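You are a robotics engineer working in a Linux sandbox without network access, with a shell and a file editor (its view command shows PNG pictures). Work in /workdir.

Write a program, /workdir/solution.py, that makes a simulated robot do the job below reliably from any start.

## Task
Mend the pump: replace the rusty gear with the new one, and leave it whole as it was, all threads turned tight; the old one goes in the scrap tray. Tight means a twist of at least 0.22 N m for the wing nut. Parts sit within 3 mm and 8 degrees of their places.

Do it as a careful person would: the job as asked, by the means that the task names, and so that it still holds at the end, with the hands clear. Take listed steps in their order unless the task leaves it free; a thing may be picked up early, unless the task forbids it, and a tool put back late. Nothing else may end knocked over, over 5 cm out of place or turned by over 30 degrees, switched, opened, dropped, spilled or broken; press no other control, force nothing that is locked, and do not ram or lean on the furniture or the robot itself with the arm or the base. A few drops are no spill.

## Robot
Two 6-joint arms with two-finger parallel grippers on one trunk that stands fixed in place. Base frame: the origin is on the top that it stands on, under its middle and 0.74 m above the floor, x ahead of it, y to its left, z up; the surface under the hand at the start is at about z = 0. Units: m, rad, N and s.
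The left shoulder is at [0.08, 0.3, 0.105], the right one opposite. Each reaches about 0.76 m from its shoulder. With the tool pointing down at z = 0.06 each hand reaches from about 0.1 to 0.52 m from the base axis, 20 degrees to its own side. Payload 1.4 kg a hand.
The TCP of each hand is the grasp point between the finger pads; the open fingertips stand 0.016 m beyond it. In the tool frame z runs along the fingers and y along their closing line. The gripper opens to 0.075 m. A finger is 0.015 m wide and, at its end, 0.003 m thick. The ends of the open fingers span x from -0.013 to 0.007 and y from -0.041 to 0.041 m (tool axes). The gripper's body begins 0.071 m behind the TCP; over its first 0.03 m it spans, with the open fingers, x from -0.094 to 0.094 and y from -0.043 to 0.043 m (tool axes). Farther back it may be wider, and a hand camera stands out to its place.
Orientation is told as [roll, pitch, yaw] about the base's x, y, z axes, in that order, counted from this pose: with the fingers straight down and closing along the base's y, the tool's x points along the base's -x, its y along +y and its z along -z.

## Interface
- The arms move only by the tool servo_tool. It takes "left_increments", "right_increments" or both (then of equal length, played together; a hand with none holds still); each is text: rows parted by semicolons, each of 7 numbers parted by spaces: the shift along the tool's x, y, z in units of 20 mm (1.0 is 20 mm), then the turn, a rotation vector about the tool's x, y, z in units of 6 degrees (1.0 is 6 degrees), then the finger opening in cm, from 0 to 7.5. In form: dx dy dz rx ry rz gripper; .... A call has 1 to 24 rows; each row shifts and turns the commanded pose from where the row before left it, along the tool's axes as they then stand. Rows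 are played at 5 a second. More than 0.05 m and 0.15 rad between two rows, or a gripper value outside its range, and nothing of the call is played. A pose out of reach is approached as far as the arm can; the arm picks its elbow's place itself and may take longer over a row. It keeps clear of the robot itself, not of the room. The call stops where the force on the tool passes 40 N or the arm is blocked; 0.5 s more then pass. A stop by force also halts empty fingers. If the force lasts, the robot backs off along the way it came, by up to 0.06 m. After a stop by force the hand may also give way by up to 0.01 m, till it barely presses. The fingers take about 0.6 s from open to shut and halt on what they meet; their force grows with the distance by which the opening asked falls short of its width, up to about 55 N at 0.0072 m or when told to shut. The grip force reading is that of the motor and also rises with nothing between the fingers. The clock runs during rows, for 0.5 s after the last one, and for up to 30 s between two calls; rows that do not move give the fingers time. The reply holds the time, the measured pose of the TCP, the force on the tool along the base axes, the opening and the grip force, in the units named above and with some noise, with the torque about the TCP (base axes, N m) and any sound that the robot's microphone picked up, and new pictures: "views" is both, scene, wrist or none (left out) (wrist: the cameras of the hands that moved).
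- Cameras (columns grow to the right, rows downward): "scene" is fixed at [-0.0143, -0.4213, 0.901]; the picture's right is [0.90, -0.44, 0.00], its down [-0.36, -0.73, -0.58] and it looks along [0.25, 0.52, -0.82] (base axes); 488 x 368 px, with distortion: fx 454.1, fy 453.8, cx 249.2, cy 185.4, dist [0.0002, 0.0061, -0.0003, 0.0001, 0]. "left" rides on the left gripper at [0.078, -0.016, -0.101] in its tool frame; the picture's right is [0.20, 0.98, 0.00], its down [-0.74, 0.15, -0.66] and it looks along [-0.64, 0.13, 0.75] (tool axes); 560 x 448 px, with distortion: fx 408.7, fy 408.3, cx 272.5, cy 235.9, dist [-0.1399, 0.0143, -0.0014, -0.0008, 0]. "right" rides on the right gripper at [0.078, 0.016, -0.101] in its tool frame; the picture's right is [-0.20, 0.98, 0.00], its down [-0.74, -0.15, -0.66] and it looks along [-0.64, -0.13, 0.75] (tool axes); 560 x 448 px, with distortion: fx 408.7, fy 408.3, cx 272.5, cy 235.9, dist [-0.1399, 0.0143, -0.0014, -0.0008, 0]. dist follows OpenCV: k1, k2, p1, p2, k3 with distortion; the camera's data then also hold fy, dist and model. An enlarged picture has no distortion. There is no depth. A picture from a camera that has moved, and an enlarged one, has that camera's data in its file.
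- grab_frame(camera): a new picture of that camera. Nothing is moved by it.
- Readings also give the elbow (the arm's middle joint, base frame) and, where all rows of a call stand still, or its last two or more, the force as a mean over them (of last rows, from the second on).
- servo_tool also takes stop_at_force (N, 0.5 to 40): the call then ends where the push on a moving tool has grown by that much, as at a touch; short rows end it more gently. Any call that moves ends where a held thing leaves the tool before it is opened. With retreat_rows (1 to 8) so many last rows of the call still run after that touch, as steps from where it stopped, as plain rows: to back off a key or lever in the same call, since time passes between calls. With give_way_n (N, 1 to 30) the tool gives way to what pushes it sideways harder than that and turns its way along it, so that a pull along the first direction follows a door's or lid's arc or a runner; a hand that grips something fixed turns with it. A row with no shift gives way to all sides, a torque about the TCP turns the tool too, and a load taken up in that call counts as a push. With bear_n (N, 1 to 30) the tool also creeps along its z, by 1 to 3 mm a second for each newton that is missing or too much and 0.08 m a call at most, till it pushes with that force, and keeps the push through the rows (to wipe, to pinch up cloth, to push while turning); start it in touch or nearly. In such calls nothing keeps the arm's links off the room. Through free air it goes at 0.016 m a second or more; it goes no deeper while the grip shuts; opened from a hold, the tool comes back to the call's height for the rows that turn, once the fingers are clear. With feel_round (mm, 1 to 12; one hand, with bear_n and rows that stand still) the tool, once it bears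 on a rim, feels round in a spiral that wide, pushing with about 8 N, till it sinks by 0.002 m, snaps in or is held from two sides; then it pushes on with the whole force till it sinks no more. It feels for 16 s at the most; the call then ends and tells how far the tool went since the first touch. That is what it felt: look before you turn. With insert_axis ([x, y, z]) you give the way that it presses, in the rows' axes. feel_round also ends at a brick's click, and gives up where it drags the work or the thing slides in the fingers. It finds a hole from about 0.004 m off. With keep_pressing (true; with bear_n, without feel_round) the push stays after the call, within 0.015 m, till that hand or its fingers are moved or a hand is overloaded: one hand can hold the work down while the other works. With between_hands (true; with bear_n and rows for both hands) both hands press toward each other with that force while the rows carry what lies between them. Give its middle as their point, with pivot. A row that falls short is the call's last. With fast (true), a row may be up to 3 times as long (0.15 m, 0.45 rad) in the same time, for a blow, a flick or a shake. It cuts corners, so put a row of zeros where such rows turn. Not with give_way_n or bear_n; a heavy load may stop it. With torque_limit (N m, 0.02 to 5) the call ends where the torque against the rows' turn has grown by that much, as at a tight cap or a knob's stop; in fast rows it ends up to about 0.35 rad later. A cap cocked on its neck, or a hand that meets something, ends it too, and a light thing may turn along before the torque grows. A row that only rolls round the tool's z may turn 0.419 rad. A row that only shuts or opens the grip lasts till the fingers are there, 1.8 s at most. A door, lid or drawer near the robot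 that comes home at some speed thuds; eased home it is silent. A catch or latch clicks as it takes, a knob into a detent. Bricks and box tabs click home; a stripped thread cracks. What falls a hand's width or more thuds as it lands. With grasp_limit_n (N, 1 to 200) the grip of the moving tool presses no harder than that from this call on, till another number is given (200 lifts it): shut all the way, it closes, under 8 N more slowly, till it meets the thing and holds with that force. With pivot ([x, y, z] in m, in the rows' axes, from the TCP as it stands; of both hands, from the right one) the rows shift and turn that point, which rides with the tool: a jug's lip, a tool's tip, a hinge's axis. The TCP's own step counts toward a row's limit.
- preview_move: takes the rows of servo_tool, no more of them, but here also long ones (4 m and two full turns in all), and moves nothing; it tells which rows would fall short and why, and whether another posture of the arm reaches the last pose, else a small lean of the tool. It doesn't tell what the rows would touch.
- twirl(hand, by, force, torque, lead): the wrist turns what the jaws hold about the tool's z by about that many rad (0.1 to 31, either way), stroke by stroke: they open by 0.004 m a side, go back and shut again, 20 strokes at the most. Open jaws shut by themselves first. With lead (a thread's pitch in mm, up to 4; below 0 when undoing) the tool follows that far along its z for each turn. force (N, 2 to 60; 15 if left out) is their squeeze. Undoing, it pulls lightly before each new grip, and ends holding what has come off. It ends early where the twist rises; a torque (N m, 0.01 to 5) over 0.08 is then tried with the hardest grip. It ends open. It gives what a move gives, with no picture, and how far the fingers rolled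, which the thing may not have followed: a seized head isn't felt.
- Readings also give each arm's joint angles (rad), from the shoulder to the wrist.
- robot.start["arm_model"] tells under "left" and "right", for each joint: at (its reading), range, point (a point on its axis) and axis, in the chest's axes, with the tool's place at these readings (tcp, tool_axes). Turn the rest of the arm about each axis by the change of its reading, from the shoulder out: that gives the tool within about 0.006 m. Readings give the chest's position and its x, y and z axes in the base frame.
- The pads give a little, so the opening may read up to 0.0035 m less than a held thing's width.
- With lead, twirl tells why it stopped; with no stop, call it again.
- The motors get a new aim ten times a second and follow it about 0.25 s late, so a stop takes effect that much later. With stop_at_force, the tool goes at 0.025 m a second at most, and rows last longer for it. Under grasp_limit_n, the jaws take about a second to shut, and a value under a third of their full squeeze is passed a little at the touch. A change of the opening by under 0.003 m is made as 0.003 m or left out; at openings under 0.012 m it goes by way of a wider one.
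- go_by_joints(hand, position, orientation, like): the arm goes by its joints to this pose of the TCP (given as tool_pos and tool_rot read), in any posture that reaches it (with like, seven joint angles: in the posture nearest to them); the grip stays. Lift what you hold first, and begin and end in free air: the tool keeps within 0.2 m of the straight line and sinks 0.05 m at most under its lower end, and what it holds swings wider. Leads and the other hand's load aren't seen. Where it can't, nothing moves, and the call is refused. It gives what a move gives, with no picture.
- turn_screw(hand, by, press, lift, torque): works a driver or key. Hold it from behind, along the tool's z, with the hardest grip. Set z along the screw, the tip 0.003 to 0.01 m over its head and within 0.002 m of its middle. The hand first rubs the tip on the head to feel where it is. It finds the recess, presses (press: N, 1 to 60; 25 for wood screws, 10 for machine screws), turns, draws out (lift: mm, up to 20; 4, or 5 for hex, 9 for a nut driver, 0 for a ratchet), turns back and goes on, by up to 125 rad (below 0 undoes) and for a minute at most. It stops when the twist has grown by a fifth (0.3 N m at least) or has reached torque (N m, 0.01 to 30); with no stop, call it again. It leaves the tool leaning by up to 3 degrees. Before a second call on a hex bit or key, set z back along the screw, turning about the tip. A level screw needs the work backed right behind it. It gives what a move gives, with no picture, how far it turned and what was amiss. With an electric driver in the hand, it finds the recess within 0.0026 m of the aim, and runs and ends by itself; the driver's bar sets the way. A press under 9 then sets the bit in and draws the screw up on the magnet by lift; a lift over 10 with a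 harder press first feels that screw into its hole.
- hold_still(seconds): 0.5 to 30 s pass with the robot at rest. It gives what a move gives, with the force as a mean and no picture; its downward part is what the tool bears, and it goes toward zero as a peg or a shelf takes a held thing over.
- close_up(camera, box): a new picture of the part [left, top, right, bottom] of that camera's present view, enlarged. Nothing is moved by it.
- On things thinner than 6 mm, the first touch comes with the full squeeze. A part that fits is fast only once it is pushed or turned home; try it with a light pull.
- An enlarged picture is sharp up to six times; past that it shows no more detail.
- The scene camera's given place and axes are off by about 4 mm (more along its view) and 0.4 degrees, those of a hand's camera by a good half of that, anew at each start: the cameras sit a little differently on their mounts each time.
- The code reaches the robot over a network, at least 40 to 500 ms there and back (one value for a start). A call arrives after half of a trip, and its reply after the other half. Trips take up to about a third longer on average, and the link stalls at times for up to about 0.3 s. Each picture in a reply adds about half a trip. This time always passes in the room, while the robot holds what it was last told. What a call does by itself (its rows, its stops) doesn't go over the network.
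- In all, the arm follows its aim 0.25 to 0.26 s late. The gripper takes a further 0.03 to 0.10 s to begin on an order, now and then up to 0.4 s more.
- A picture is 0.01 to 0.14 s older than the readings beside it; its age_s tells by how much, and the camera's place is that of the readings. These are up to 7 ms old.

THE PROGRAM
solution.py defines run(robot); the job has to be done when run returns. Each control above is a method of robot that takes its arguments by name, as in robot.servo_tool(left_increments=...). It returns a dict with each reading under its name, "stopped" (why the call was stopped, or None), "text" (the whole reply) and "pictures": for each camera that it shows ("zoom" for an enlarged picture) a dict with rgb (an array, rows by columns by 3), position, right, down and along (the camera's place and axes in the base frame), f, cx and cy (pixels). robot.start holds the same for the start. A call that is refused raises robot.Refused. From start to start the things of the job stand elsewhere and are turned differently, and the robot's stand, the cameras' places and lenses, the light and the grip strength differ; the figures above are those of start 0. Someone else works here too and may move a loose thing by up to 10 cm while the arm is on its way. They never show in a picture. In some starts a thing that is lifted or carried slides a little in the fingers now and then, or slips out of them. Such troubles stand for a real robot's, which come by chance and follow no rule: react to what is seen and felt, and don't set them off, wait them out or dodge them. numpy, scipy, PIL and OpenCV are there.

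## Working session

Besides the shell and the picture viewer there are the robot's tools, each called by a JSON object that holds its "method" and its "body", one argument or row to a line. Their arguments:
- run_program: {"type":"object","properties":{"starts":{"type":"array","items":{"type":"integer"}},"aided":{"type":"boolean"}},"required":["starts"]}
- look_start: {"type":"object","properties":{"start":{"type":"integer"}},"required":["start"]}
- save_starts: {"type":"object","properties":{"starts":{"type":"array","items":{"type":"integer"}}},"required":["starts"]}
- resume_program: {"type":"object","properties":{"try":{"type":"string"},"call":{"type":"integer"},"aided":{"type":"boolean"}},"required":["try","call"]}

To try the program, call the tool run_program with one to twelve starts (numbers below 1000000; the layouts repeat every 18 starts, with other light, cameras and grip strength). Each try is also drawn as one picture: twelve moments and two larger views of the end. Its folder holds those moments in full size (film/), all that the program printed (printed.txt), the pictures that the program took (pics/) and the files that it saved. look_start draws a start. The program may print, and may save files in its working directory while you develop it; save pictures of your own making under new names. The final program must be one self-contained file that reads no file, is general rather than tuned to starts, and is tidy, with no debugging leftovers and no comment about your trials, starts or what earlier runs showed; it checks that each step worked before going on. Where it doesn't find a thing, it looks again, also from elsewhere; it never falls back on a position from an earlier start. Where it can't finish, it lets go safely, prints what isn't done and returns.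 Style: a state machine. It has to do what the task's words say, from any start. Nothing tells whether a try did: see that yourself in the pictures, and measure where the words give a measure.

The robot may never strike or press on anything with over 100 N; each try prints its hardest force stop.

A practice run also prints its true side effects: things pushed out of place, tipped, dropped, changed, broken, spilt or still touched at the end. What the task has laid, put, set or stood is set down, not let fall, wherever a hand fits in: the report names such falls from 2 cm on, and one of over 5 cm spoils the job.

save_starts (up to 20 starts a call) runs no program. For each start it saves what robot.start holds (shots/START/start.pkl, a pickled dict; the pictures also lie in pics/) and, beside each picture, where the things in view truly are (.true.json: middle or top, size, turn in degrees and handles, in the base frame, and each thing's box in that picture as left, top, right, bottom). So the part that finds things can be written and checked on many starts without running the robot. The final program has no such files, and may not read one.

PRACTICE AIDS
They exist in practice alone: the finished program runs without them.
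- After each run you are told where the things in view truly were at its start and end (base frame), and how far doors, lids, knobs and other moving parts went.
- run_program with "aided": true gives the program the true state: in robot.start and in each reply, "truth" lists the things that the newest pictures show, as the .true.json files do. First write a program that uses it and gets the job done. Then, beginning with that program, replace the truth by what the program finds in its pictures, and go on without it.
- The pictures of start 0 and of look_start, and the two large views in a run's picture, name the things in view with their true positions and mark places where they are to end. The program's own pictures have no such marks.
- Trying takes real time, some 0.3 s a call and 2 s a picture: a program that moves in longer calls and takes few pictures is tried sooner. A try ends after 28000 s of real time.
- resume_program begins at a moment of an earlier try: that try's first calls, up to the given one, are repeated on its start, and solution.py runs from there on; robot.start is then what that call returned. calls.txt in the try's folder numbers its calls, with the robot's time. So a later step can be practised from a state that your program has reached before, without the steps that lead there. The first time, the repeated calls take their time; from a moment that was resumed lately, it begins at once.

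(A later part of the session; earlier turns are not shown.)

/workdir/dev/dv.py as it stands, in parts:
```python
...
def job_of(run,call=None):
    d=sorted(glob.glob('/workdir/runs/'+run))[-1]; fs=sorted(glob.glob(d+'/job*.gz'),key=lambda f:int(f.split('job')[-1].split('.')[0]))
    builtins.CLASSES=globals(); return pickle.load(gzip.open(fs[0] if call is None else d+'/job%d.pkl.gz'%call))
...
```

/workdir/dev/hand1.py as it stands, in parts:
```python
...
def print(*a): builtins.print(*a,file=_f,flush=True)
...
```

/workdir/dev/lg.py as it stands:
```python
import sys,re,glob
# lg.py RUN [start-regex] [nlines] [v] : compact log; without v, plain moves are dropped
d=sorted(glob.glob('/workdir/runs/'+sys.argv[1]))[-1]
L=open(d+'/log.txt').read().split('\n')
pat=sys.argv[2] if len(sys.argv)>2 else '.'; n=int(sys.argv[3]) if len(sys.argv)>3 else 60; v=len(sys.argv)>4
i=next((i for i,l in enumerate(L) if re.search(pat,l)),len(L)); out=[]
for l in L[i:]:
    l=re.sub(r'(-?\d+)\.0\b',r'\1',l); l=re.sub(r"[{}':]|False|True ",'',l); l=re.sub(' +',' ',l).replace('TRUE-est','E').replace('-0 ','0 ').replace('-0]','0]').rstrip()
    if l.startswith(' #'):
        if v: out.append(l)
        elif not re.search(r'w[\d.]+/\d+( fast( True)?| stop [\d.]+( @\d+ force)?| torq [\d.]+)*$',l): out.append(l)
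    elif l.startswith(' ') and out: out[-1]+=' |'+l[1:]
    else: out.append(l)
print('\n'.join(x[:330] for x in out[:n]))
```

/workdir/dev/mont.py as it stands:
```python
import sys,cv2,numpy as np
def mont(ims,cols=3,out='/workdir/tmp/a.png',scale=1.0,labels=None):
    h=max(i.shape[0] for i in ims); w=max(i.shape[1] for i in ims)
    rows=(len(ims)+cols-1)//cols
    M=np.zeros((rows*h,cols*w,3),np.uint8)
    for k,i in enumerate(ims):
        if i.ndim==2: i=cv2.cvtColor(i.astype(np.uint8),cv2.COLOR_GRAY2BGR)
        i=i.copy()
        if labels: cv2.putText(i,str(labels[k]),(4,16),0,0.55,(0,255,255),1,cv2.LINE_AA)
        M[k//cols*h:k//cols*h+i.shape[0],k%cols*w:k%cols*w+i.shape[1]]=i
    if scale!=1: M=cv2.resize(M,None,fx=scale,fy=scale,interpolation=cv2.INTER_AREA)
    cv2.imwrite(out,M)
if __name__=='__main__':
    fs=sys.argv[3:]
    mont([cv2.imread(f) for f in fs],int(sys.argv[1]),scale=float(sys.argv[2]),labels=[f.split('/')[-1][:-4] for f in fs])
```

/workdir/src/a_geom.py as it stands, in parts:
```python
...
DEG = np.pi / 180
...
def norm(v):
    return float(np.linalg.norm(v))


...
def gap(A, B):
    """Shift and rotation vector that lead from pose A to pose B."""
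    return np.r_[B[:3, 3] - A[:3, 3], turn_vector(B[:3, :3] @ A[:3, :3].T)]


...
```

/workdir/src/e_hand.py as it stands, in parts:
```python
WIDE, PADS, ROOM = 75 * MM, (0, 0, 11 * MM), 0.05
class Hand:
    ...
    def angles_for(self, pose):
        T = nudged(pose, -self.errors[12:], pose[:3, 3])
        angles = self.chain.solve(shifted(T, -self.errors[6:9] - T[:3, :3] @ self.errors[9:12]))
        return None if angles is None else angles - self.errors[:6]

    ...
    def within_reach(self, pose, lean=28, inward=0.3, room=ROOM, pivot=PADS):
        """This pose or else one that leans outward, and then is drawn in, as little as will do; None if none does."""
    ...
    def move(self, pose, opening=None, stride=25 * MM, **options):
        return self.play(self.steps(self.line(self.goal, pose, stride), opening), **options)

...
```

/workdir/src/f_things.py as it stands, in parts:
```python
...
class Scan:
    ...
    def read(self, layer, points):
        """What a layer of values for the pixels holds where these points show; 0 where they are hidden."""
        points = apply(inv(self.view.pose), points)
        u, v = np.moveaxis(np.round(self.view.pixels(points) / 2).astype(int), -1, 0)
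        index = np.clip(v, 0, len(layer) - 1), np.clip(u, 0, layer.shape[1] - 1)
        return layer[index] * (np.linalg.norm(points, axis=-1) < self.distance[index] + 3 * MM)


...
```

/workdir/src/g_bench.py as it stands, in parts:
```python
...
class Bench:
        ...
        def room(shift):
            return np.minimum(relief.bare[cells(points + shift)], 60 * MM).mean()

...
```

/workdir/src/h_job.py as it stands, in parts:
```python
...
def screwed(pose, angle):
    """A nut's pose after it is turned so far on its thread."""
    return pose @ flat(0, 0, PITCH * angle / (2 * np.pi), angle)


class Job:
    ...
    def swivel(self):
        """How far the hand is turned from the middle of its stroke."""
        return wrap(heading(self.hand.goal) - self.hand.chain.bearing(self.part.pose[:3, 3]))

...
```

{"method": "run_program", "body": {
  "starts": [150,151,152,153,154,155,156,157,158,159,160,161],
  "aided": true
}}

```text
start 150: the program ran to its end; ended at 1432 s after 493 calls; force stops 0; side effects: none; picture: runs/021_start150/film.png
truly, at the start (base frame, m): drive gear middle [0.34, 0.085, 0.058], turned -90.0 degrees; new gear middle [0.435, 0.035, 0.033], turned -17.0 degrees; wear plate middle [0.34, 0.07, 0.059], turned -90.0 degrees; pump cover middle [0.34, 0.07, 0.077], turned -90.0 degrees; thick washer middle [0.34, 0.132, 0.089], turned -90.0 degrees; thick washer middle [0.34, 0.008, 0.089], turned -90.0 degrees; wing nut middle [0.34, 0.132, 0.104], turned -90.0 degrees; wing nut middle [0.34, 0.008, 0.104], turned -90.0 degrees; scrap top [0.414, -0.174, 0.004], turned -95.0 degrees; scrap tray middle [0.414, -0.174, 0.018], turned -95.0 degrees; gear block middle [0.26, -0.195, 0.013], turned -90.0 degrees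; pump leaflet middle [0.601, 0.131, 0.133], turned -86.0 degrees; wiper roll middle [0.64, 0.57, 0.095], turned -90.0 degrees
truly, at the end (base frame, m): drive gear middle [0.34, 0.085, 0.058], turned -90.0 degrees; wear plate middle [0.34, 0.07, 0.059], turned -90.0 degrees; pump cover middle [0.34, 0.07, 0.077], turned -90.0 degrees; thick washer middle [0.34, 0.131, 0.089], turned -158.0 degrees; thick washer middle [0.34, 0.007, 0.089], turned -84.0 degrees; wing nut middle [0.34, 0.132, 0.104], turned 24.0 degrees; wing nut middle [0.34, 0.008, 0.104], turned 10.0 degrees; rusty gear middle [0.417, -0.175, 0.037], turned -144.0 degrees; scrap top [0.414, -0.174, 0.004], turned -95.0 degrees; gear block middle [0.26, -0.195, 0.013], turned -90.0 degrees; scrap tray middle [0.414, -0.174, 0.018], turned -95.0 degrees
The pump is mended, and the rusty gear is in the scrap tray.

start 151: the program ran to its end; ended at 1259 s after 488 calls; force stops 0; side effects: none; picture: runs/021_start151/film.png
truly, at the start (base frame, m): drive gear middle [0.34, 0.135, 0.058], turned -90.0 degrees; new gear middle [0.163, 0.101, 0.033], turned -170.0 degrees; wear plate middle [0.34, 0.12, 0.059], turned -90.0 degrees; pump cover middle [0.34, 0.12, 0.077], turned -90.0 degrees; thick washer middle [0.34, 0.182, 0.089], turned -90.0 degrees; thick washer middle [0.34, 0.058, 0.089], turned -90.0 degrees; wing nut middle [0.34, 0.182, 0.104], turned -90.0 degrees; wing nut middle [0.34, 0.058, 0.104], turned -90.0 degrees; scrap top [0.458, -0.167, 0.004], turned -67.0 degrees; scrap tray middle [0.458, -0.167, 0.018], turned -67.0 degrees; pump leaflet middle [0.54, 0.162, 0.133], turned -87.0 degrees; gear block middle [0.26, -0.145, 0.013],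 turned -90.0 degrees; wiper roll middle [0.64, 0.62, 0.095], turned -90.0 degrees
truly, at the end (base frame, m): drive gear middle [0.34, 0.135, 0.058], turned -90.0 degrees; wear plate middle [0.34, 0.12, 0.059], turned -90.0 degrees; pump cover middle [0.34, 0.12, 0.077], turned -90.0 degrees; thick washer middle [0.34, 0.183, 0.089], turned -84.0 degrees; thick washer middle [0.34, 0.058, 0.089], turned -84.0 degrees; wing nut middle [0.34, 0.182, 0.104], turned 42.0 degrees; wing nut middle [0.34, 0.058, 0.104], turned 16.0 degrees; rusty gear middle [0.456, -0.168, 0.037], turned -144.0 degrees; scrap top [0.459, -0.166, 0.004], turned -67.0 degrees; gear block middle [0.26, -0.145, 0.013], turned -90.0 degrees; scrap tray middle [0.459, -0.166, 0.018], turned -67.0 degrees; pump leaflet middle [0.54, 0.162, 0.133], turned -87.0 degrees
The pump is mended, and the rusty gear is in the scrap tray.

start 152: the program ran to its end; ended at 1430 s after 567 calls; force stops 2, the hardest at 46 N; side effects: none; picture: runs/021_start152/film.png
truly, at the start (base frame, m): drive gear middle [0.34, 0.135, 0.058], turned -90.0 degrees; new gear middle [0.22, 0.186, 0.033], turned -95.0 degrees; wear plate middle [0.34, 0.12, 0.059], turned -90.0 degrees; pump cover middle [0.34, 0.12, 0.077], turned -90.0 degrees; thick washer middle [0.34, 0.182, 0.089], turned -90.0 degrees; thick washer middle [0.34, 0.058, 0.089], turned -90.0 degrees; wing nut middle [0.34, 0.182, 0.104], turned -90.0 degrees; wing nut middle [0.34, 0.058, 0.104], turned -90.0 degrees; scrap top [0.453, -0.137, 0.004], turned -56.0 degrees; pump leaflet middle [0.58, 0.214, 0.133], turned -84.0 degrees; scrap tray middle [0.453, -0.137, 0.018], turned -56.0 degrees; gear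 block middle [0.26, -0.145, 0.013], turned -90.0 degrees; wiper roll middle [0.64, 0.62, 0.095], turned -90.0 degrees
truly, at the end (base frame, m): pump cover middle [0.34, 0.12, 0.077], turned -90.0 degrees; thick washer middle [0.34, 0.059, 0.089], turned -90.0 degrees; wing nut middle [0.34, 0.058, 0.104], turned 13.0 degrees; rusty gear middle [0.455, -0.133, 0.037], turned -141.0 degrees; scrap top [0.454, -0.136, 0.004], turned -56.0 degrees; gear block middle [0.26, -0.145, 0.013], turned -90.0 degrees; scrap tray middle [0.454, -0.136, 0.018], turned -56.0 degrees; pump leaflet middle [0.58, 0.214, 0.133], turned -84.0 degrees
wing nut: it slipped out of the fingers
wear plate: it slipped out of the fingers
washer: the washer is not where it was
wing nut: the wing nut is not where it was
wing nut: the fingers missed it
wing nut: stopped in row 3 (right hand): the force on the tool passed its limit at 46 N (the readings are from after the stop); the commanded pose is now the measured one
The pump is mended, and the rusty gear is in the scrap tray.

start 153: the program ran to its end; ended at 1374 s after 497 calls; force stops 1, the hardest at 40 N; side effects: none; picture: runs/021_start153/film.png
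truly, at the start (base frame, m): drive gear middle [0.24, 0.135, 0.058], turned -90.0 degrees; new gear middle [0.348, 0.054, 0.033], turned 14.0 degrees; wear plate middle [0.24, 0.12, 0.059], turned -90.0 degrees; pump cover middle [0.24, 0.12, 0.077], turned -90.0 degrees; thick washer middle [0.24, 0.182, 0.089], turned -90.0 degrees; thick washer middle [0.24, 0.058, 0.089], turned -90.0 degrees; wing nut middle [0.24, 0.182, 0.104], turned -90.0 degrees; wing nut middle [0.24, 0.058, 0.104], turned -90.0 degrees; pump leaflet middle [0.499, 0.2, 0.133], turned -86.0 degrees; scrap tray middle [0.295, -0.116, 0.018], turned -78.0 degrees; gear block middle [0.16, -0.145, 0.013], turned -90.0 degrees; wiper roll middle [0.54, 0.62, 0.095], turned -90.0 degrees
truly, at the end (base frame, m): drive gear middle [0.24, 0.135, 0.058], turned -90.0 degrees; wear plate middle [0.24, 0.12, 0.059], turned -90.0 degrees; pump cover middle [0.24, 0.12, 0.077], turned -90.0 degrees; thick washer middle [0.24, 0.183, 0.089], turned 157.0 degrees; thick washer middle [0.24, 0.058, 0.089], turned 156.0 degrees; wing nut middle [0.24, 0.182, 0.104], turned 32.0 degrees; wing nut middle [0.24, 0.058, 0.104], turned -2.0 degrees; rusty gear middle [0.289, -0.09, 0.037], turned -42.0 degrees; scrap top [0.295, -0.116, 0.004], turned -78.0 degrees; gear block middle [0.16, -0.145, 0.013], turned -90.0 degrees; scrap tray middle [0.295, -0.116, 0.018], turned -78.0 degrees; pump leaflet middle [0.499, 0.2, 0.133], turned -86.0 degrees; wiper roll middle [0.54, 0.62, 0.095], turned -90.0 degrees
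The pump is mended, and the rusty gear is in the scrap tray.

start 154: the program ran to its end; ended at 1244 s after 487 calls; force stops 0; side effects: none; picture: runs/021_start154/film.png
truly, at the start (base frame, m): drive gear middle [0.34, 0.185, 0.058], turned -90.0 degrees; new gear middle [0.175, 0.214, 0.033], turned 41.0 degrees; wear plate middle [0.34, 0.17, 0.059], turned -90.0 degrees; pump cover middle [0.34, 0.17, 0.077], turned -90.0 degrees; thick washer middle [0.34, 0.232, 0.089], turned -90.0 degrees; thick washer middle [0.34, 0.108, 0.089], turned -90.0 degrees; wing nut middle [0.34, 0.232, 0.104], turned -90.0 degrees; wing nut middle [0.34, 0.108, 0.104], turned -90.0 degrees; scrap tray middle [0.383, -0.095, 0.018], turned -96.0 degrees; pump leaflet middle [0.613, 0.163, 0.133], turned -96.0 degrees; gear block middle [0.26, -0.095, 0.013], turned -90.0 degrees; wiper roll middle [0.64, 0.67, 0.095], turned -90.0 degrees
truly, at the end (base frame, m): drive gear middle [0.34, 0.185, 0.058], turned -90.0 degrees; wear plate middle [0.34, 0.17, 0.059], turned -90.0 degrees; pump cover middle [0.34, 0.17, 0.077], turned -90.0 degrees; thick washer middle [0.34, 0.232, 0.089], turned -89.0 degrees; thick washer middle [0.34, 0.108, 0.089], turned 128.0 degrees; wing nut middle [0.34, 0.232, 0.104], turned 45.0 degrees; wing nut middle [0.34, 0.108, 0.104], turned 24.0 degrees; rusty gear middle [0.387, -0.072, 0.037], turned -30.0 degrees; scrap top [0.383, -0.095, 0.004], turned -96.0 degrees; gear block middle [0.26, -0.095, 0.013], turned -90.0 degrees; scrap tray middle [0.383, -0.095, 0.018], turned -96.0 degrees
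The pump is mended, and the rusty gear is in the scrap tray.

start 155: the program ran to its end; ended at 1392 s after 481 calls; force stops 1, the hardest at 40 N; side effects: none; picture: runs/021_start155/film.png
truly, at the start (base frame, m): drive gear middle [0.34, 0.085, 0.058], turned -90.0 degrees; new gear middle [0.202, -0.006, 0.033], turned 131.0 degrees; wear plate middle [0.34, 0.07, 0.059], turned -90.0 degrees; pump cover middle [0.34, 0.07, 0.077], turned -90.0 degrees; thick washer middle [0.34, 0.132, 0.089], turned -90.0 degrees; thick washer middle [0.34, 0.008, 0.089], turned -90.0 degrees; wing nut middle [0.34, 0.132, 0.104], turned -90.0 degrees; wing nut middle [0.34, 0.008, 0.104], turned -90.0 degrees; scrap top [0.379, -0.235, 0.004], turned -100.0 degrees; scrap tray middle [0.379, -0.235, 0.018], turned -100.0 degrees; gear block middle [0.26, -0.195, 0.013], turned -90.0 degrees; pump leaflet middle [0.568, -0.015, 0.133], turned -90.0 degrees; wiper roll middle [0.64, 0.57, 0.095], turned -90.0 degrees
truly, at the end (base frame, m): drive gear middle [0.34, 0.085, 0.058], turned -90.0 degrees; wear plate middle [0.34, 0.07, 0.059], turned -90.0 degrees; pump cover middle [0.34, 0.07, 0.077], turned -90.0 degrees; thick washer middle [0.34, 0.132, 0.089], turned -92.0 degrees; thick washer middle [0.34, 0.008, 0.089], turned -2.0 degrees; wing nut middle [0.34, 0.132, 0.104], turned 29.0 degrees; wing nut middle [0.34, 0.008, 0.104], turned -170.0 degrees; rusty gear middle [0.377, -0.237, 0.037], turned -150.0 degrees; scrap top [0.379, -0.234, 0.004], turned -100.0 degrees; gear block middle [0.26, -0.195, 0.013], turned -90.0 degrees; scrap tray middle [0.379, -0.234, 0.018], turned -100.0 degrees
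wing nut: stopped in row 8 (left hand): the force on the tool passed its limit at 40 N (the readings are from after the stop); the commanded pose is now the measured one
The pump is mended, and the rusty gear is in the scrap tray.

start 156: the program ran to its end; ended at 1481 s after 525 calls; force stops 1, the hardest at 40 N; side effects: none; picture: runs/021_start156/film.png
truly, at the start (base frame, m): drive gear middle [0.34, 0.035, 0.058], turned -90.0 degrees; new gear middle [0.37, -0.225, 0.033], turned 119.0 degrees; wear plate middle [0.34, 0.02, 0.059], turned -90.0 degrees; pump cover middle [0.34, 0.02, 0.077], turned -90.0 degrees; thick washer middle [0.34, 0.082, 0.089], turned -90.0 degrees; thick washer middle [0.34, -0.042, 0.089], turned -90.0 degrees; wing nut middle [0.34, 0.082, 0.104], turned -90.0 degrees; wing nut middle [0.34, -0.042, 0.104], turned -90.0 degrees; scrap top [0.165, 0.014, 0.004], turned 122.0 degrees; gear block middle [0.26, -0.245, 0.013], turned -90.0 degrees; pump leaflet middle [0.55, 0.137, 0.133], turned -82.0 degrees; wiper roll middle [0.64, 0.52, 0.095], turned -90.0 degrees; scrap tray middle [0.165, 0.014, 0.018], turned 122.0 degrees
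truly, at the end (base frame, m): drive gear middle [0.34, 0.035, 0.058], turned -90.0 degrees; pump cover middle [0.34, 0.02, 0.077], turned -90.0 degrees; thick washer middle [0.34, 0.082, 0.089], turned 168.0 degrees; thick washer middle [0.34, -0.042, 0.089], turned -77.0 degrees; wing nut middle [0.34, 0.082, 0.104], turned 18.0 degrees; wing nut middle [0.34, -0.042, 0.104], turned -93.0 degrees; gear block middle [0.26, -0.245, 0.013], turned -90.0 degrees; scrap tray middle [0.165, 0.014, 0.018], turned 122.0 degrees; pump leaflet middle [0.55, 0.137, 0.133], turned -82.0 degrees
wing nut: stopped in row 13 (left hand): the force on the tool passed its limit at 40 N (the readings are from after the stop); the commanded pose is now the measured one
The pump is mended, and the rusty gear is in the scrap tray.

start 157: the program ran to its end; ended at 1390 s after 507 calls; force stops 0; side effects: none; picture: runs/021_start157/film.png
truly, at the start (base frame, m): drive gear middle [0.336, 0.067, 0.058], turned -135.0 degrees; new gear middle [0.429, 0.023, 0.033], turned -29.0 degrees; wear plate middle [0.325, 0.057, 0.059], turned -135.0 degrees; pump cover middle [0.325, 0.057, 0.077], turned -135.0 degrees; thick washer middle [0.369, 0.1, 0.089], turned -135.0 degrees; thick washer middle [0.281, 0.013, 0.089], turned -135.0 degrees; wing nut middle [0.369, 0.1, 0.104], turned -135.0 degrees; wing nut middle [0.281, 0.013, 0.104], turned -135.0 degrees; scrap top [0.256, -0.12, 0.004], turned -4.0 degrees; scrap tray middle [0.256, -0.12, 0.018], turned -4.0 degrees; pump leaflet middle [0.534, -0.145, 0.133], turned -135.0 degrees; gear block middle [0.081, -0.074, 0.013], turned -135.0 degrees
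truly, at the end (base frame, m): drive gear middle [0.336, 0.067, 0.058], turned -135.0 degrees; wear plate middle [0.325, 0.057, 0.059], turned -135.0 degrees; pump cover middle [0.325, 0.057, 0.077], turned -135.0 degrees; thick washer middle [0.369, 0.101, 0.089], turned 20.0 degrees; thick washer middle [0.282, 0.013, 0.089], turned -150.0 degrees; wing nut middle [0.369, 0.1, 0.104], turned 28.0 degrees; wing nut middle [0.281, 0.013, 0.104], turned -100.0 degrees; rusty gear middle [0.257, -0.117, 0.037], turned -47.0 degrees; scrap top [0.256, -0.12, 0.004], turned -4.0 degrees; scrap tray middle [0.256, -0.12, 0.018], turned -4.0 degrees; gear block middle [0.081, -0.074, 0.013], turned -135.0 degrees; pump leaflet middle [0.534, -0.145, 0.133], turned -135.0 degrees
washer: the washer is not where it was
The pump is mended, and the rusty gear is in the scrap tray.

start 158: the program ran to its end; ended at 1333 s after 470 calls; force stops 0; side effects: none; picture: runs/021_start158/film.png
truly, at the start (base frame, m): drive gear middle [0.29, 0.085, 0.058], turned -90.0 degrees; new gear middle [0.297, -0.082, 0.033], turned 160.0 degrees; wear plate middle [0.29, 0.07, 0.059], turned -90.0 degrees; pump cover middle [0.29, 0.07, 0.077], turned -90.0 degrees; thick washer middle [0.29, 0.132, 0.089], turned -90.0 degrees; thick washer middle [0.29, 0.008, 0.089], turned -90.0 degrees; wing nut middle [0.29, 0.132, 0.104], turned -90.0 degrees; wing nut middle [0.29, 0.008, 0.104], turned -90.0 degrees; scrap top [0.353, -0.206, 0.004], turned -92.0 degrees; pump leaflet middle [0.482, 0.18, 0.133], turned -88.0 degrees; scrap tray middle [0.353, -0.206, 0.018], turned -92.0 degrees; gear block middle [0.21, -0.195, 0.013], turned -90.0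 degrees; wiper roll middle [0.59, 0.57, 0.095], turned -90.0 degrees
truly, at the end (base frame, m): drive gear middle [0.29, 0.085, 0.058], turned -90.0 degrees; wear plate middle [0.29, 0.07, 0.059], turned -90.0 degrees; pump cover middle [0.29, 0.07, 0.077], turned -90.0 degrees; thick washer middle [0.29, 0.008, 0.089], turned 111.0 degrees; wing nut middle [0.29, 0.008, 0.104], turned 2.0 degrees; rusty gear middle [0.35, -0.208, 0.037], turned -145.0 degrees; scrap top [0.353, -0.206, 0.004], turned -92.0 degrees; gear block middle [0.21, -0.195, 0.013], turned -90.0 degrees; scrap tray middle [0.353, -0.206, 0.018], turned -92.0 degrees; pump leaflet middle [0.482, 0.18, 0.133], turned -88.0 degrees
The pump is mended, and the rusty gear is in the scrap tray.

start 159: the program ran to its end; ended at 1153 s after 457 calls; force stops 0; side effects: none; picture: runs/021_start159/film.png
truly, at the start (base frame, m): drive gear middle [0.34, 0.135, 0.058], turned -90.0 degrees; new gear middle [0.093, 0.064, 0.033], turned 132.0 degrees; wear plate middle [0.34, 0.12, 0.059], turned -90.0 degrees; pump cover middle [0.34, 0.12, 0.077], turned -90.0 degrees; thick washer middle [0.34, 0.182, 0.089], turned -90.0 degrees; thick washer middle [0.34, 0.058, 0.089], turned -90.0 degrees; wing nut middle [0.34, 0.182, 0.104], turned -90.0 degrees; wing nut middle [0.34, 0.058, 0.104], turned -90.0 degrees; scrap top [0.441, -0.138, 0.004], turned -111.0 degrees; pump leaflet middle [0.558, 0.209, 0.133], turned -103.0 degrees; scrap tray middle [0.441, -0.138, 0.018], turned -111.0 degrees; gear block middle [0.26, -0.145, 0.013], turned -90.0 degrees; wiper roll middle [0.64, 0.62, 0.095], turned -90.0 degrees
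truly, at the end (base frame, m): drive gear middle [0.34, 0.135, 0.058], turned -90.0 degrees; wear plate middle [0.34, 0.12, 0.059], turned -90.0 degrees; pump cover middle [0.34, 0.12, 0.077], turned -90.0 degrees; thick washer middle [0.341, 0.182, 0.089], turned -81.0 degrees; thick washer middle [0.341, 0.058, 0.089], turned 136.0 degrees; wing nut middle [0.34, 0.182, 0.104], turned 27.0 degrees; wing nut middle [0.34, 0.058, 0.104], turned 16.0 degrees; rusty gear middle [0.439, -0.143, 0.037], turned -140.0 degrees; scrap top [0.442, -0.137, 0.004], turned -111.0 degrees; gear block middle [0.26, -0.145, 0.013], turned -90.0 degrees; scrap tray middle [0.442, -0.137, 0.018], turned -111.0 degrees; pump leaflet middle [0.558, 0.209, 0.133], turned -103.0 degrees
The pump is mended, and the rusty gear is in the scrap tray.

start 160: the program ran to its end; ended at 1235 s after 479 calls; force stops 0; side effects: none; picture: runs/021_start160/film.png
truly, at the start (base frame, m): drive gear middle [0.34, 0.135, 0.058], turned -90.0 degrees; new gear middle [0.105, 0.079, 0.033], turned 86.0 degrees; wear plate middle [0.34, 0.12, 0.059], turned -90.0 degrees; pump cover middle [0.34, 0.12, 0.077], turned -90.0 degrees; thick washer middle [0.34, 0.182, 0.089], turned -90.0 degrees; thick washer middle [0.34, 0.058, 0.089], turned -90.0 degrees; wing nut middle [0.34, 0.182, 0.104], turned -90.0 degrees; wing nut middle [0.34, 0.058, 0.104], turned -90.0 degrees; scrap top [0.438, -0.13, 0.004], turned -79.0 degrees; pump leaflet middle [0.543, 0.232, 0.133], turned -97.0 degrees; scrap tray middle [0.438, -0.13, 0.018], turned -79.0 degrees; gear block middle [0.26, -0.145, 0.013], turned -90.0 degrees; wiper roll middle [0.64, 0.62, 0.095],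 turned -90.0 degrees
truly, at the end (base frame, m): drive gear middle [0.34, 0.135, 0.058], turned -90.0 degrees; wear plate middle [0.34, 0.12, 0.059], turned -90.0 degrees; pump cover middle [0.34, 0.12, 0.077], turned -90.0 degrees; thick washer middle [0.341, 0.182, 0.089], turned -82.0 degrees; thick washer middle [0.34, 0.058, 0.089], turned -7.0 degrees; wing nut middle [0.34, 0.182, 0.104], turned 34.0 degrees; wing nut middle [0.34, 0.058, 0.104], turned 19.0 degrees; rusty gear middle [0.431, -0.132, 0.037], turned -138.0 degrees; scrap top [0.439, -0.129, 0.004], turned -79.0 degrees; gear block middle [0.26, -0.145, 0.013], turned -90.0 degrees; pump leaflet middle [0.543, 0.232, 0.133], turned -97.0 degrees; scrap tray middle [0.439, -0.129, 0.018], turned -79.0 degrees
The pump is mended, and the rusty gear is in the scrap tray.

start 161: the program ran to its end; ended at 1461 s after 533 calls; force stops 0; side effects: none; picture: runs/021_start161/film.png
truly, at the start (base frame, m): drive gear middle [0.29, 0.085, 0.058], turned -90.0 degrees; new gear middle [0.385, -0.01, 0.033], turned 82.0 degrees; wear plate middle [0.29, 0.07, 0.059], turned -90.0 degrees; pump cover middle [0.29, 0.07, 0.077], turned -90.0 degrees; thick washer middle [0.29, 0.132, 0.089], turned -90.0 degrees; thick washer middle [0.29, 0.008, 0.089], turned -90.0 degrees; wing nut middle [0.29, 0.132, 0.104], turned -90.0 degrees; wing nut middle [0.29, 0.008, 0.104], turned -90.0 degrees; scrap tray middle [0.344, -0.18, 0.018], turned -111.0 degrees; gear block middle [0.21, -0.195, 0.013], turned -90.0 degrees; pump leaflet middle [0.586, -0.018, 0.133], turned -92.0 degrees; wiper roll middle [0.59, 0.57, 0.095], turned -90.0 degrees
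truly, at the end (base frame, m): drive gear middle [0.29, 0.085, 0.058], turned -90.0 degrees; wear plate middle [0.29, 0.07, 0.059], turned -90.0 degrees; pump cover middle [0.29, 0.07, 0.077], turned -90.0 degrees; thick washer middle [0.29, 0.132, 0.089], turned 173.0 degrees; thick washer middle [0.29, 0.009, 0.089], turned 81.0 degrees; wing nut middle [0.29, 0.132, 0.104], turned 25.0 degrees; wing nut middle [0.29, 0.008, 0.104], turned 9.0 degrees; rusty gear middle [0.348, -0.183, 0.037], turned -5.0 degrees; scrap top [0.344, -0.18, 0.004], turned -111.0 degrees; gear block middle [0.21, -0.195, 0.013], turned -90.0 degrees; scrap tray middle [0.344, -0.18, 0.018], turned -111.0 degrees; wiper roll middle [0.59, 0.57, 0.095], turned -90.0 degrees
new gear: the new gear is not where it was
new gear: the new gear is not where it was
new gear: the new gear is not where it was
The pump is mended, and the rusty gear is in the scrap tray.
```

```bash
cd /workdir; for s in 152 153 155 156; do echo "=== $s"; grep -n -B7 -A3 "passed its limit" runs/021_start$s/log.txt | grep -v -E "RECOVER|CHOOSE" | sed -E 's/TRUE-est/E/; s/\.0\b//g' | cut -c1-175 | head -26; done
```

```text
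=== 152
253-SET_DOWN cover table E[-0.2 3.5 -1.3] dy0 tilt1/1
254-    inhand 0.66/278 0.66/278 [-0 0 0.1 0.1 -0.1 -0] E[-0.3 3.5 -1.1] dy0 tilt1/1
255- #168 l t476 n1 [140.1 81.2 45.7] y-70.2 t5.9 lag[0.5 0.2 0.7] F[0.3 1.1 -2.8] Tz-0.01 w56.1/49  
256- #169 l t479 n15 [139.1 80.2 21.3] y-70.2 t5.9 lag[-0.5 -0.8 -2.3] F[-0.3 1.3 -2.1] Tz-0.02 w56.1/49 {'stop': 4} @11 force
257- #170 l t480 n7 [138.8 80.2 21.2] y-70.2 t5.8 lag[-0.8 -0.8 -2.4] F[0.7 -0.7 0.6] Tz0.00 w56.1/49 {'stop': 8} @3 force
258-RELEASE cover table E[-0.2 4.3 -0.7] dy0 tilt1/0
259- #171 l t481 n1 [138.5 80.7 19.4] y-70.3 t5.7 lag[-1.1 -0.3 -1.8] F[1.5 1.9 23.8] Tz0.03 w56.1/49  
260: #172 l t482 n2 [140.1 81.9 17.8] y-70.2 t5.6 lag[0.5 -0.2 -7.7] F[0.7 1 2.1] Tz0.04 w69.7/75  @1 the force on the tool passed its limit at 40 N (the readings are from aft
261- #173 l t483 n5 [140.4 82.2 52.9] y-70.3 t5.9 lag[0.8 0.1 -9.6] F[-0.4 -0.4 -1.9] Tz-0.04 w74.8/75   stops so far: 1, the hardest at 40 N
262-    spot cover 0.73/295 [0.3 -0.2 0 -0 -0 0.1]
--
821- #523 r t1338 n24 [347.4 53.4 112] y-38.4 t4.2 lag[-0.1 -1.4 -0.6] F[3.1 4 4.8] Tz0.08 w14.5/9 {'fast': False, 'torq': 0.15}  stops so far: 1, the hardest at 40 N
822- #524 r t1342 n14 [347.9 53.8 110.7] y141 t3.2 lag[-0.5 -0.3 -1.9] F[4 5.1 0.7] Tz-0.06 w14.7/9 {'fast': True}  stops so far: 1, the hardest at 40 N
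823- #525 r t1349 n24 [347.8 53.1 109.7] y-38.1 t4.1 lag[0.3 -1.9 -2.3] F[0.8 1.2 -0.3] Tz0.05 w14.5/9 {'fast': False, 'torq': 0.15}  stops so far: 1, the hardest at 40 N
824- #526 r t1354 n14 [347.6 54.5 109.9] y141.1 t3.2 lag[-0.8 0.4 -2.1] F[-1.8 -3.8 0.8] Tz-0.01 w14.7/9 {'fast': True}  stops so far: 1, the hardest at 40 N
825- #527 r t1362 n24 [347.9 53.1 109.2] y-38.1 t4.1 lag[0.4 -1.9 -2.2] F[-4.6 -4.5 0.2] Tz0.05 w14.5/9 {'fast': False, 'torq': 0.15}  stops so far: 1, the hardest at 40 N
826- #528 r t1367 n14 [347.9 53.9 109.5] y141.2 t3.3 lag[-0.5 -0.2 -1.9] F[-0.6 -4.4 -0.2] Tz-0.03 w14.7/9 {'fast': True}  stops so far: 1, the hardest at 40 N
827- #529 r t1374 n24 [347.3 51.9 109.3] y21.8 t6.8 lag[5.2 2.8 3.6] F[2.4 2.7 1.1] Tz-0.09 w14.5/9 {'fast': False, 'torq': 0.15} @17 the torque grew by the amount asked stops
828: #530 r t1375 n4 [349.3 52.3 109.6] y23.4 t6.5 lag[5.2 2.8 3.6] F[3.5 4.9 3.7] Tz0.16 w14.5/9  @3 the force on the tool passed its limit at 46 N (the readings are from aft
829:WEIGH wing nut tight E[-0 -0 0.9] dy16 tilt0/0 stopped in row 3 (right hand): the force on the tool passed its limit at 46 N (the readings are from after the stop); the co
831- #531 r t1376 n2 [348.1 52.1 109.4] y22.7 t6.4 lag[4.1 2.6 3.4] F[-1.9 -2.1 -2] Tz0.05 w47.5/48   stops so far: 2, the hardest at 46 N
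832- #532 r t1378 n4 [347.7 52.1 138.8] y22.1 t10.8 lag[4.3 3.3 1.1] F[-0.7 -0.9 -1.6] Tz-0.01 w47.5/48   stops so far: 2, the hardest at 46 N
=== 153
278-SET_DOWN wear plate table E[4.7 -2.9 1.1] dy1 tilt2/1
279-    inhand 0.50/329 0.50/329 [0.5 -0.1 -0.4 0.1 0.5 -0.1] E[5.3 -2.8 0.8] dy1 tilt2/1
280- #188 l t594 n1 [241 439.7 42.7] y2.5 t0.3 lag[-0.4 -0.5 0.2] F[2.7 2.1 -4.8] Tz0.01 w55.9/49  
281- #189 l t598 n15 [240.8 440.2 16.8] y2.5 t0.1 lag[-0.6 0.1 -0.8] F[-1.5 -1.7 -0.4] Tz-0.01 w55.9/49 {'stop': 4} @12 force
282- #190 l t599 n5 [240.7 440.5 16.7] y2.5 t0.4 lag[-0.8 0.4 -0.8] F[0.8 -0.4 2.6] Tz-0.01 w55.9/49 {'stop': 8} @3 force
283-RELEASE wear plate table E[5.9 -3.1 1.8] dy-0 tilt1/0
284- #191 l t600 n1 [240.3 440.4 14.9] y2.7 t0.4 lag[-1.2 0.2 -1.8] F[4.6 -3.1 15.8] Tz-0.08 w56/49  
285: #192 l t602 n2 [240.4 436.9 15.5] y3.3 t1.1 lag[-11.1 -1.9 -4.7] F[0.1 0.4 1.5] Tz0.00 w65/75  @1 the force on the tool passed its limit at 40 N (the readings are from af
286- #193 l t604 n4 [240.7 438 37.5] y3 t1 lag[-10.8 -0.9 -7.8] F[1 0.4 -2] Tz0.05 w74.6/75   stops so far: 1, the hardest at 40 N
287-    spot wear plate 0.61/361 [-0.3 0.5 0 0 0 -0.1]
=== 155
657- #429 l t1229 n11 [343.7 12.4 118.8] y-134.9 t4.7 lag[0.2 -0.2 1.1] F[1.2 -3.3 6.2] Tz0.09 w14.9/9 {'fast': True, 'torq': 0.25} 
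658- #430 l t1232 n11 [345.2 14.8 115.6] y44 t4.8 lag[0.2 0.5 -1.9] F[3.2 -2.1 0.2] Tz-0.01 w47.9/48 {'fast': True} 
659-    sight True 0.52/568 [-0.4 0.5 -0.6 0.2 -0.1 -0.2]
660- #431 l t1234 n1 [345.5 14.1 117.3] y44.9 t5 lag[0.4 -0.2 -0.3] F[0.2 1 -0.6] Tz-0.02 w47.9/48  
661- #432 l t1236 n2 [344.7 14.1 117.7] y45 t5.1 lag[-0.4 -0.1 0.1] F[-3.1 2.7 -0.5] Tz-0.04 w14.9/9 {'fast': True} 
662- #433 l t1239 n11 [343.4 12.2 118.7] y-134.1 t4.3 lag[-0.5 -0.5 1.5] F[2 -3.9 3.1] Tz0.04 w14.7/9 {'fast': True, 'torq': 0.25} 
663- #434 l t1244 n14 [345.6 14.5 116.9] y45.2 t5 lag[0.6 0.1 -0.1] F[3.8 -3 2.5] Tz-0.04 w14.7/9 {'fast': True} 
664: #435 l t1247 n11 [344.7 12.6 117.5] y-51.8 t0.5 lag[-1.4 0.2 1.5] F[-4.2 4.6 0.5] Tz-0.07 w14.5/9 {'fast': True, 'torq': 0.25} @8 the force on the tool passed its limit a
665:WEIGH wing nut tight E[-0 -0 0.6] dy15 tilt0/0 stopped in row 8 (left hand): the force on the tool passed its limit at 40 N (the readings are from after the stop); the com
667- #436 l t1249 n2 [345.2 11.6 117.8] y-51.7 t0.8 lag[-0.9 -0.8 1.8] F[-2 2.6 -2.1] Tz-0.03 w47.5/48   stops so far: 1, the hardest at 40 N
668- #437 l t1251 n4 [342.5 13.7 143.4] y-51.5 t4.8 lag[-2.9 0.6 -0.1] F[0.8 -1.3 -0.9] Tz0.01 w47.5/48   stops so far: 1, the hardest at 40 N
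=== 156
694- #469 l t1329 n14 [333.2 -40.3 117.5] y38.9 t0.2 lag[-1.2 -0.8 2.4] F[3.1 -2.6 2.2] Tz-0.07 w14.8/9 {'fast': True} 
695- #470 l t1332 n11 [334.5 -39.4 117.6] y-139.6 t0.5 lag[0.1 0.1 3.2] F[3.5 -5 4.6] Tz0.06 w14.6/9 {'fast': True, 'torq': 0.25} 
696- #471 l t1337 n14 [333.7 -40.2 114.8] y38.7 t0.3 lag[-0.7 -0.7 0.4] F[3.4 -4.3 2.2] Tz-0.01 w14.6/9 {'fast': True} 
697- #472 l t1340 n11 [334.5 -39.6 115.5] y-139.8 t0.3 lag[0.1 -0.1 1.7] F[1 -2.2 0.6] Tz0.05 w14.6/9 {'fast': True, 'torq': 0.25} 
698- #473 l t1345 n14 [333.2 -40.9 113.6] y39.2 t0.2 lag[-1.2 -1.4 -0.2] F[4.5 -3.1 2.9] Tz-0.07 w14.6/9 {'fast': True} 
699- #474 l t1349 n11 [334.2 -39.7 115.2] y-139.8 t0.3 lag[-0.2 -0.2 2] F[4.8 -5.4 2.4] Tz0.05 w14.6/9 {'fast': True, 'torq': 0.25} 
700- #475 l t1354 n14 [333.1 -40.5 114.1] y39 t0.1 lag[-1.3 -1 0.9] F[0.2 -1.8 -0.4] Tz-0.04 w14.6/9 {'fast': True} 
701: #476 l t1358 n24 [331.5 -37.5 114.3] y-50.6 t5.5 lag[-4 -2.7 3.2] F[-2.9 3.9 1.2] Tz-0.04 w14.6/9 {'fast': False, 'torq': 0.15} @13 the force on the tool passed its limit
702:WEIGH wing nut tight E[-0 -0 1] dy-13 tilt0/0 stopped in row 13 (left hand): the force on the tool passed its limit at 40 N (the readings are from after the stop); the com
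704- #477 l t1360 n2 [330.8 -36.4 114.5] y-50.5 t5.5 lag[-4.7 -1.6 3.4] F[-2 2 -1.8] Tz-0.02 w47.5/48   stops so far: 1, the hardest at 40 N
705- #478 l t1362 n4 [328.1 -34 140.5] y-50.2 t9.9 lag[-6.7 0.2 1.9] F[-1.4 2.7 -1.4] Tz-0.01 w47.5/48   stops so far: 1, the hardest at 40 N
```

```bash
cd /workdir; python3 dev/lg.py 021_start161 "APPROACH new gear" 34 | cut -c1-300
```

```text
APPROACH new gear pump E[0.2 0.3 0.5] dy0 tilt0/0 |spot new gear 0.41/220 [-0.7 0.8 0 0 0 0.4] |spot new gear 0.07/204 [-2.4 -9.4 0 0 0 -11.4]
WEIGH new gear pump E[1.7 -54.5 -14.5] dy-7 tilt114/0 the new gear is not where it was
RECOVER new gear pump E[1.7 -54.5 -14.5] dy-7 tilt114/0
CHOOSE new gear pump E[1.7 -54.5 -14.5] dy-7 tilt114/0
SEARCH new gear pump E[1.7 -54.5 -14.5] dy-7 tilt114/0 |sight 0.58/122 [-1 -0.3 -0.3 0 0.1 0] |sight 0.54/700 [-1 -0.5 -0.3 0 -0.1 -0.2] |sight 0.53/564 [0.5 -0.7 -0.4 0 0.2 0.1] |seek new gear [404.5 -88.1 31.1] y-126.8 t66 T114 11.6s
CHOOSE new gear pump E[-1.2 -0.6 0.1] dy-14 tilt114/114
APPROACH new gear table E[-1.2 -0.6 0.1] dy-14 tilt114/114 |spot new gear 0.40/177 [-6.6 -2.2 0 0 0 -8.3] |spot new gear 0.36/180 [-0.2 1.6 0 0 0 0.8]
TAKE new gear table E[1.7 0.1 0.1] dy-7 tilt114/114 |spot new gear 0.26/169 [-2.6 -5.6 0 0 0 1.8]
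LIFT new gear table E[3.2 -2.3 -0.9] dy-15 tilt90/114 |inhand 0.20/143 0.50/135 [4.8 0.3 11.7 -0.3 -20.3 0.2] E[3.4 -1.1 -0.4] dy-11 tilt90/94
CARRY new gear table E[3.4 -1.1 -0.4] dy-11 tilt90/94
SET_DOWN new gear table E[2.5 -4.2 -2.1] dy10 tilt87/90 |inhand 0.41/136 0.39/134 [0 0 0.2 -0.6 -0.1 0.1] E[2.5 -4.2 -2] dy10 tilt87/90
RELEASE new gear table E[2.4 -4.7 -1.2] dy6 tilt89/89 |spot new gear 0.60/175 [0.5 -0.1 0 0 0 0.2]
CHOOSE new gear table E[2.1 -5.5 1] dy0 tilt90/90
APPROACH new gear table E[2.1 -5.5 1] dy0 tilt90/90 |spot new gear 0.49/170 [0.4 -11.9 0 0 0 0.7] |spot new gear 0.22/181 [0.6 -1.4 4 0 0.1 -0.5]
WEIGH new gear table E[2 6.3 1] dy-1 tilt90/90 the new gear is not where it was
RECOVER new gear table E[2 6.3 1] dy-1 tilt90/90
CHOOSE new gear table E[2 6.3 1] dy-1 tilt90/90
SEARCH new gear table E[2 6.3 1] dy-1 tilt90/90 |sight 0.63/228 [-0.3 2.7 -0.4 0.4 0.2 0.3] |sight 0.00/0 [0 0 0 0 0 0] |seek new gear [115.3 -77.6 16.9] y161 t87.3 T87 25.6s
CHOOSE new gear table E[1.3 1 -0.4] dy6 tilt90/87
APPROACH new gear table E[1.3 1 -0.4] dy6 tilt90/87 |spot new gear 0.52/161 [0.5 -4 0 -3.2 -2.2 -0.1] |spot new gear 0.23/178 [-1.2 -1.3 3.6 0 0 -0.2]
WEIGH new gear table E[0.8 5 1.1] dy-1 tilt90/90 the new gear is not where it was
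RECOVER new gear table E[0.8 5 1.1] dy-1 tilt90/90
CHOOSE new gear table E[0.8 5 1.1] dy-1 tilt90/90
SEARCH new gear table E[0.8 5 1.1] dy-1 tilt90/90 |sight 0.64/228 [-0.1 1.5 -0.4 0.3 0.2 0.2] |sight 0.00/0 [0 0 0 0 0 0] |seek new gear [127.3 -20.4 22.4] y-12.3 t89.6 T90 21.3s
CHOOSE new gear table E[3.6 7.1 -4.2] dy-1 tilt90/90
APPROACH new gear table E[3.6 7.1 -4.2] dy-1 tilt90/90 |spot new gear 0.57/154 [-12.9 -52.9 0 -0.6 0.7 -179.3]
CHOOSE new gear table E[1.9 -3.3 -4.4] dy-1 tilt90/90
APPROACH new gear table E[1.9 -3.3 -4.4] dy-1 tilt90/90 |spot new gear 0.50/160 [0.3 -5.5 0 0 0 0.3] |spot new gear 0.26/195 [0 0.8 -0.4 0 0.2 -0.5]
TAKE new gear table E[1.5 1.4 -4.1] dy0 tilt90/90 |spot new gear 0.17/132 [-4.9 -0.5 3.4 0 -0.1 0.7]
LIFT new gear table E[1.5 1.4 -5.1] dy2 tilt89/90 |inhand 0.23/66 0.25/67 [0 0 0 0 0 0] E[2.5 1.8 -4.9] dy5 tilt89/89
CARRY new gear table E[2.5 1.8 -4.9] dy5 tilt89/89
SET_DOWN new gear table E[2.8 -2.7 1.8] dy2 tilt2/1 |inhand 0.40/52 0.42/54 [0.6 -0.1 0.5 1.1 0 -0.7] E[2.3 -2 1.5] dy0 tilt2/1
RELEASE new gear table E[3.4 -2.7 3.3] dy1 tilt3/2 |spot new gear 0.33/203 [-0.4 -0.4 0 0 0 1.2]
CHOOSE new gear table E[4.2 -2.4 0.5] dy0 tilt0/0
```

```bash
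cd /workdir; cat > tmp/fs1.py <<'E'
exec(open('/workdir/dev/dv.py').read())
for s,c in ((155,435),(156,476),(152,530)):
    j=job_of('021_start%d'%s,c); h=j.hand; nut=j.part; print(s,h.side,'trim',h.trim[:3]*1e3,h.trim[3:]/DEG,'err',h.errors[:6]/DEG,'lim',h.chain.limits[3]/DEG)
    sw=j.swivel()
    for a in np.arange(90,-91,-15)*DEG:
        pose=screwed(nut.pose,a-sw)@j.move.grip; e=h.within_reach(pose,10,0,ROOM/2); q=h.angles_for(pose)
        print('  %4.0f room %.3f'%(a/DEG,h.room(pose)),'ease',None if e is None else round(norm(gap(pose,e)[3:])/DEG),None if q is None else (q/DEG).round(1))
E
OMP_NUM_THREADS=1 python3 tmp/fs1.py; grep -h "#476 l\|#474 l" runs/021_start156/log.txt | cut -c1-420; grep -c "passed its limit" runs/01[678]*/log.txt runs/020*/log.txt | grep -v ":0"
```

```text
155 left trim [-1.412   0.2164  1.5665] [-0.3507  0.1357 -0.2178] err [-0.0744  0.1444 -0.1682  2.5825  1.8107  1.307 ] lim [-88.  88.]
    90 room 0.158 ease 0 [38.3 29.2 69.9 78.9 83.2 81.7]
    75 room 0.095 ease 0 [38.8 33.6 63.1 82.6 83.5 67.1]
    60 room 0.028 ease 0 [39.8 38.1 55.9 86.4 84.1 53.1]
    45 room -0.038 ease 2 [41.1 42.3 48.7 90.2 84.9 39.4]
    30 room -0.098 ease 4 [42.8 46.1 42.1 93.6 85.9 26.1]
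    15 room -0.145 ease 5 [44.6 48.9 37.  96.3 87.  12.9]
     0 room -0.166 ease 6 [46.5 50.2 34.8 97.5 88.1 -0.1]
   -15 room -0.151 ease 5 [ 48.4  49.3  36.4  96.6  89.2 -13.2]
   -30 room -0.107 ease 4 [ 50.2  46.7  41.1  94.1  90.3 -26.3]
   -45 room -0.048 ease 3 [ 51.9  43.   47.6  90.7  91.3 -39.6]
   -60 room 0.018 ease 1 [ 53.3  38.9  54.7  87.   92.1 -53.2]
   -75 room 0.085 ease 0 [ 54.3  34.5  61.9  83.1  92.7 -67.2]
   -90 room 0.150 ease 0 [ 55.   30.   68.8  79.4  93.1 -81.6]
156 left trim [-4.0496 -2.6932  3.2545] [-0.2794 -0.2972 -0.5311] err [ 0.1739  0.4288 -0.1724  1.9403  0.811  -1.6017] lim [-88.  88.]
    90 room 0.035 ease 0 [45.4 40.2 51.6 86.  89.2 86.1]
    75 room -0.018 ease 2 [45.7 44.4 44.4 89.  89.2 71.4]
    60 room -0.084 ease 3 [46.4 49.1 35.8 92.8 89.2 57.1]
    45 room -1.000 ease 4 None
    30 room -1.000 ease 5 None
    15 room -1.000 ease 6 None
     0 room -1.000 ease 6 None
   -15 room -1.000 ease 6 None
   -30 room -1.000 ease 5 None
   -45 room -1.000 ease 4 None
   -60 room -0.086 ease 3 [ 55.7  49.4  35.4  93.   89.2 -53.6]
   -75 room -0.019 ease 2 [ 56.4  44.6  44.1  89.1  89.2 -67.9]
   -90 room 0.035 ease 0 [ 56.7  40.5  51.3  86.   89.2 -82.5]
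152 right trim [5.1377 2.8048 3.7624] [ 0.6411 -0.4208 -0.488 ] err [-1.2732  0.6377  0.2049  1.8196 -0.5089  2.4647] lim [-88.  88.]
    90 room -0.020 ease 2 [ 57.8  45.7  42.2  89.1  87.5 -86.9]
    75 room -0.058 ease 2 [ 57.5  49.3  35.7  91.3  87.7 -72.1]
    60 room -0.114 ease 3 [ 57.   53.8  27.3  94.5  88.1 -57.6]
    45 room -1.000 ease 4 None
    30 room -1.000 ease 4 None
    15 room -1.000 ease 5 None
     0 room -1.000 ease 5 None
   -15 room -1.000 ease 4 None
   -30 room -1.000 ease 4 None
   -45 room -1.000 ease 3 None
   -60 room -0.093 ease 3 [50.  52.4 30.  93.3 93.1 55.3]
   -75 room -0.043 ease 2 [49.6 48.3 37.7 90.4 93.4 69.9]
   -90 room -0.008 ease 1 [49.4 44.8 43.9 88.4 93.5 84.7]
 #474 l t1349 n11 [334.2 -39.7 115.2] y-139.8 t0.3 lag[-0.2 -0.2 2.0] F[4.8 -5.4 2.4] Tz0.05 w14.6/9 {'fast': True, 'torq': 0.25} 
 #476 l t1358 n24 [331.5 -37.5 114.3] y-50.6 t5.5 lag[-4.0 -2.7 3.2] F[-2.9 3.9 1.2] Tz-0.04 w14.6/9 {'fast': False, 'torq': 0.15} @13 the force on the tool passed its limit at 40 N (the readings are from after the stop) stops so far: 1, the hardest at 40 N
runs/016_start85/log.txt:2
```

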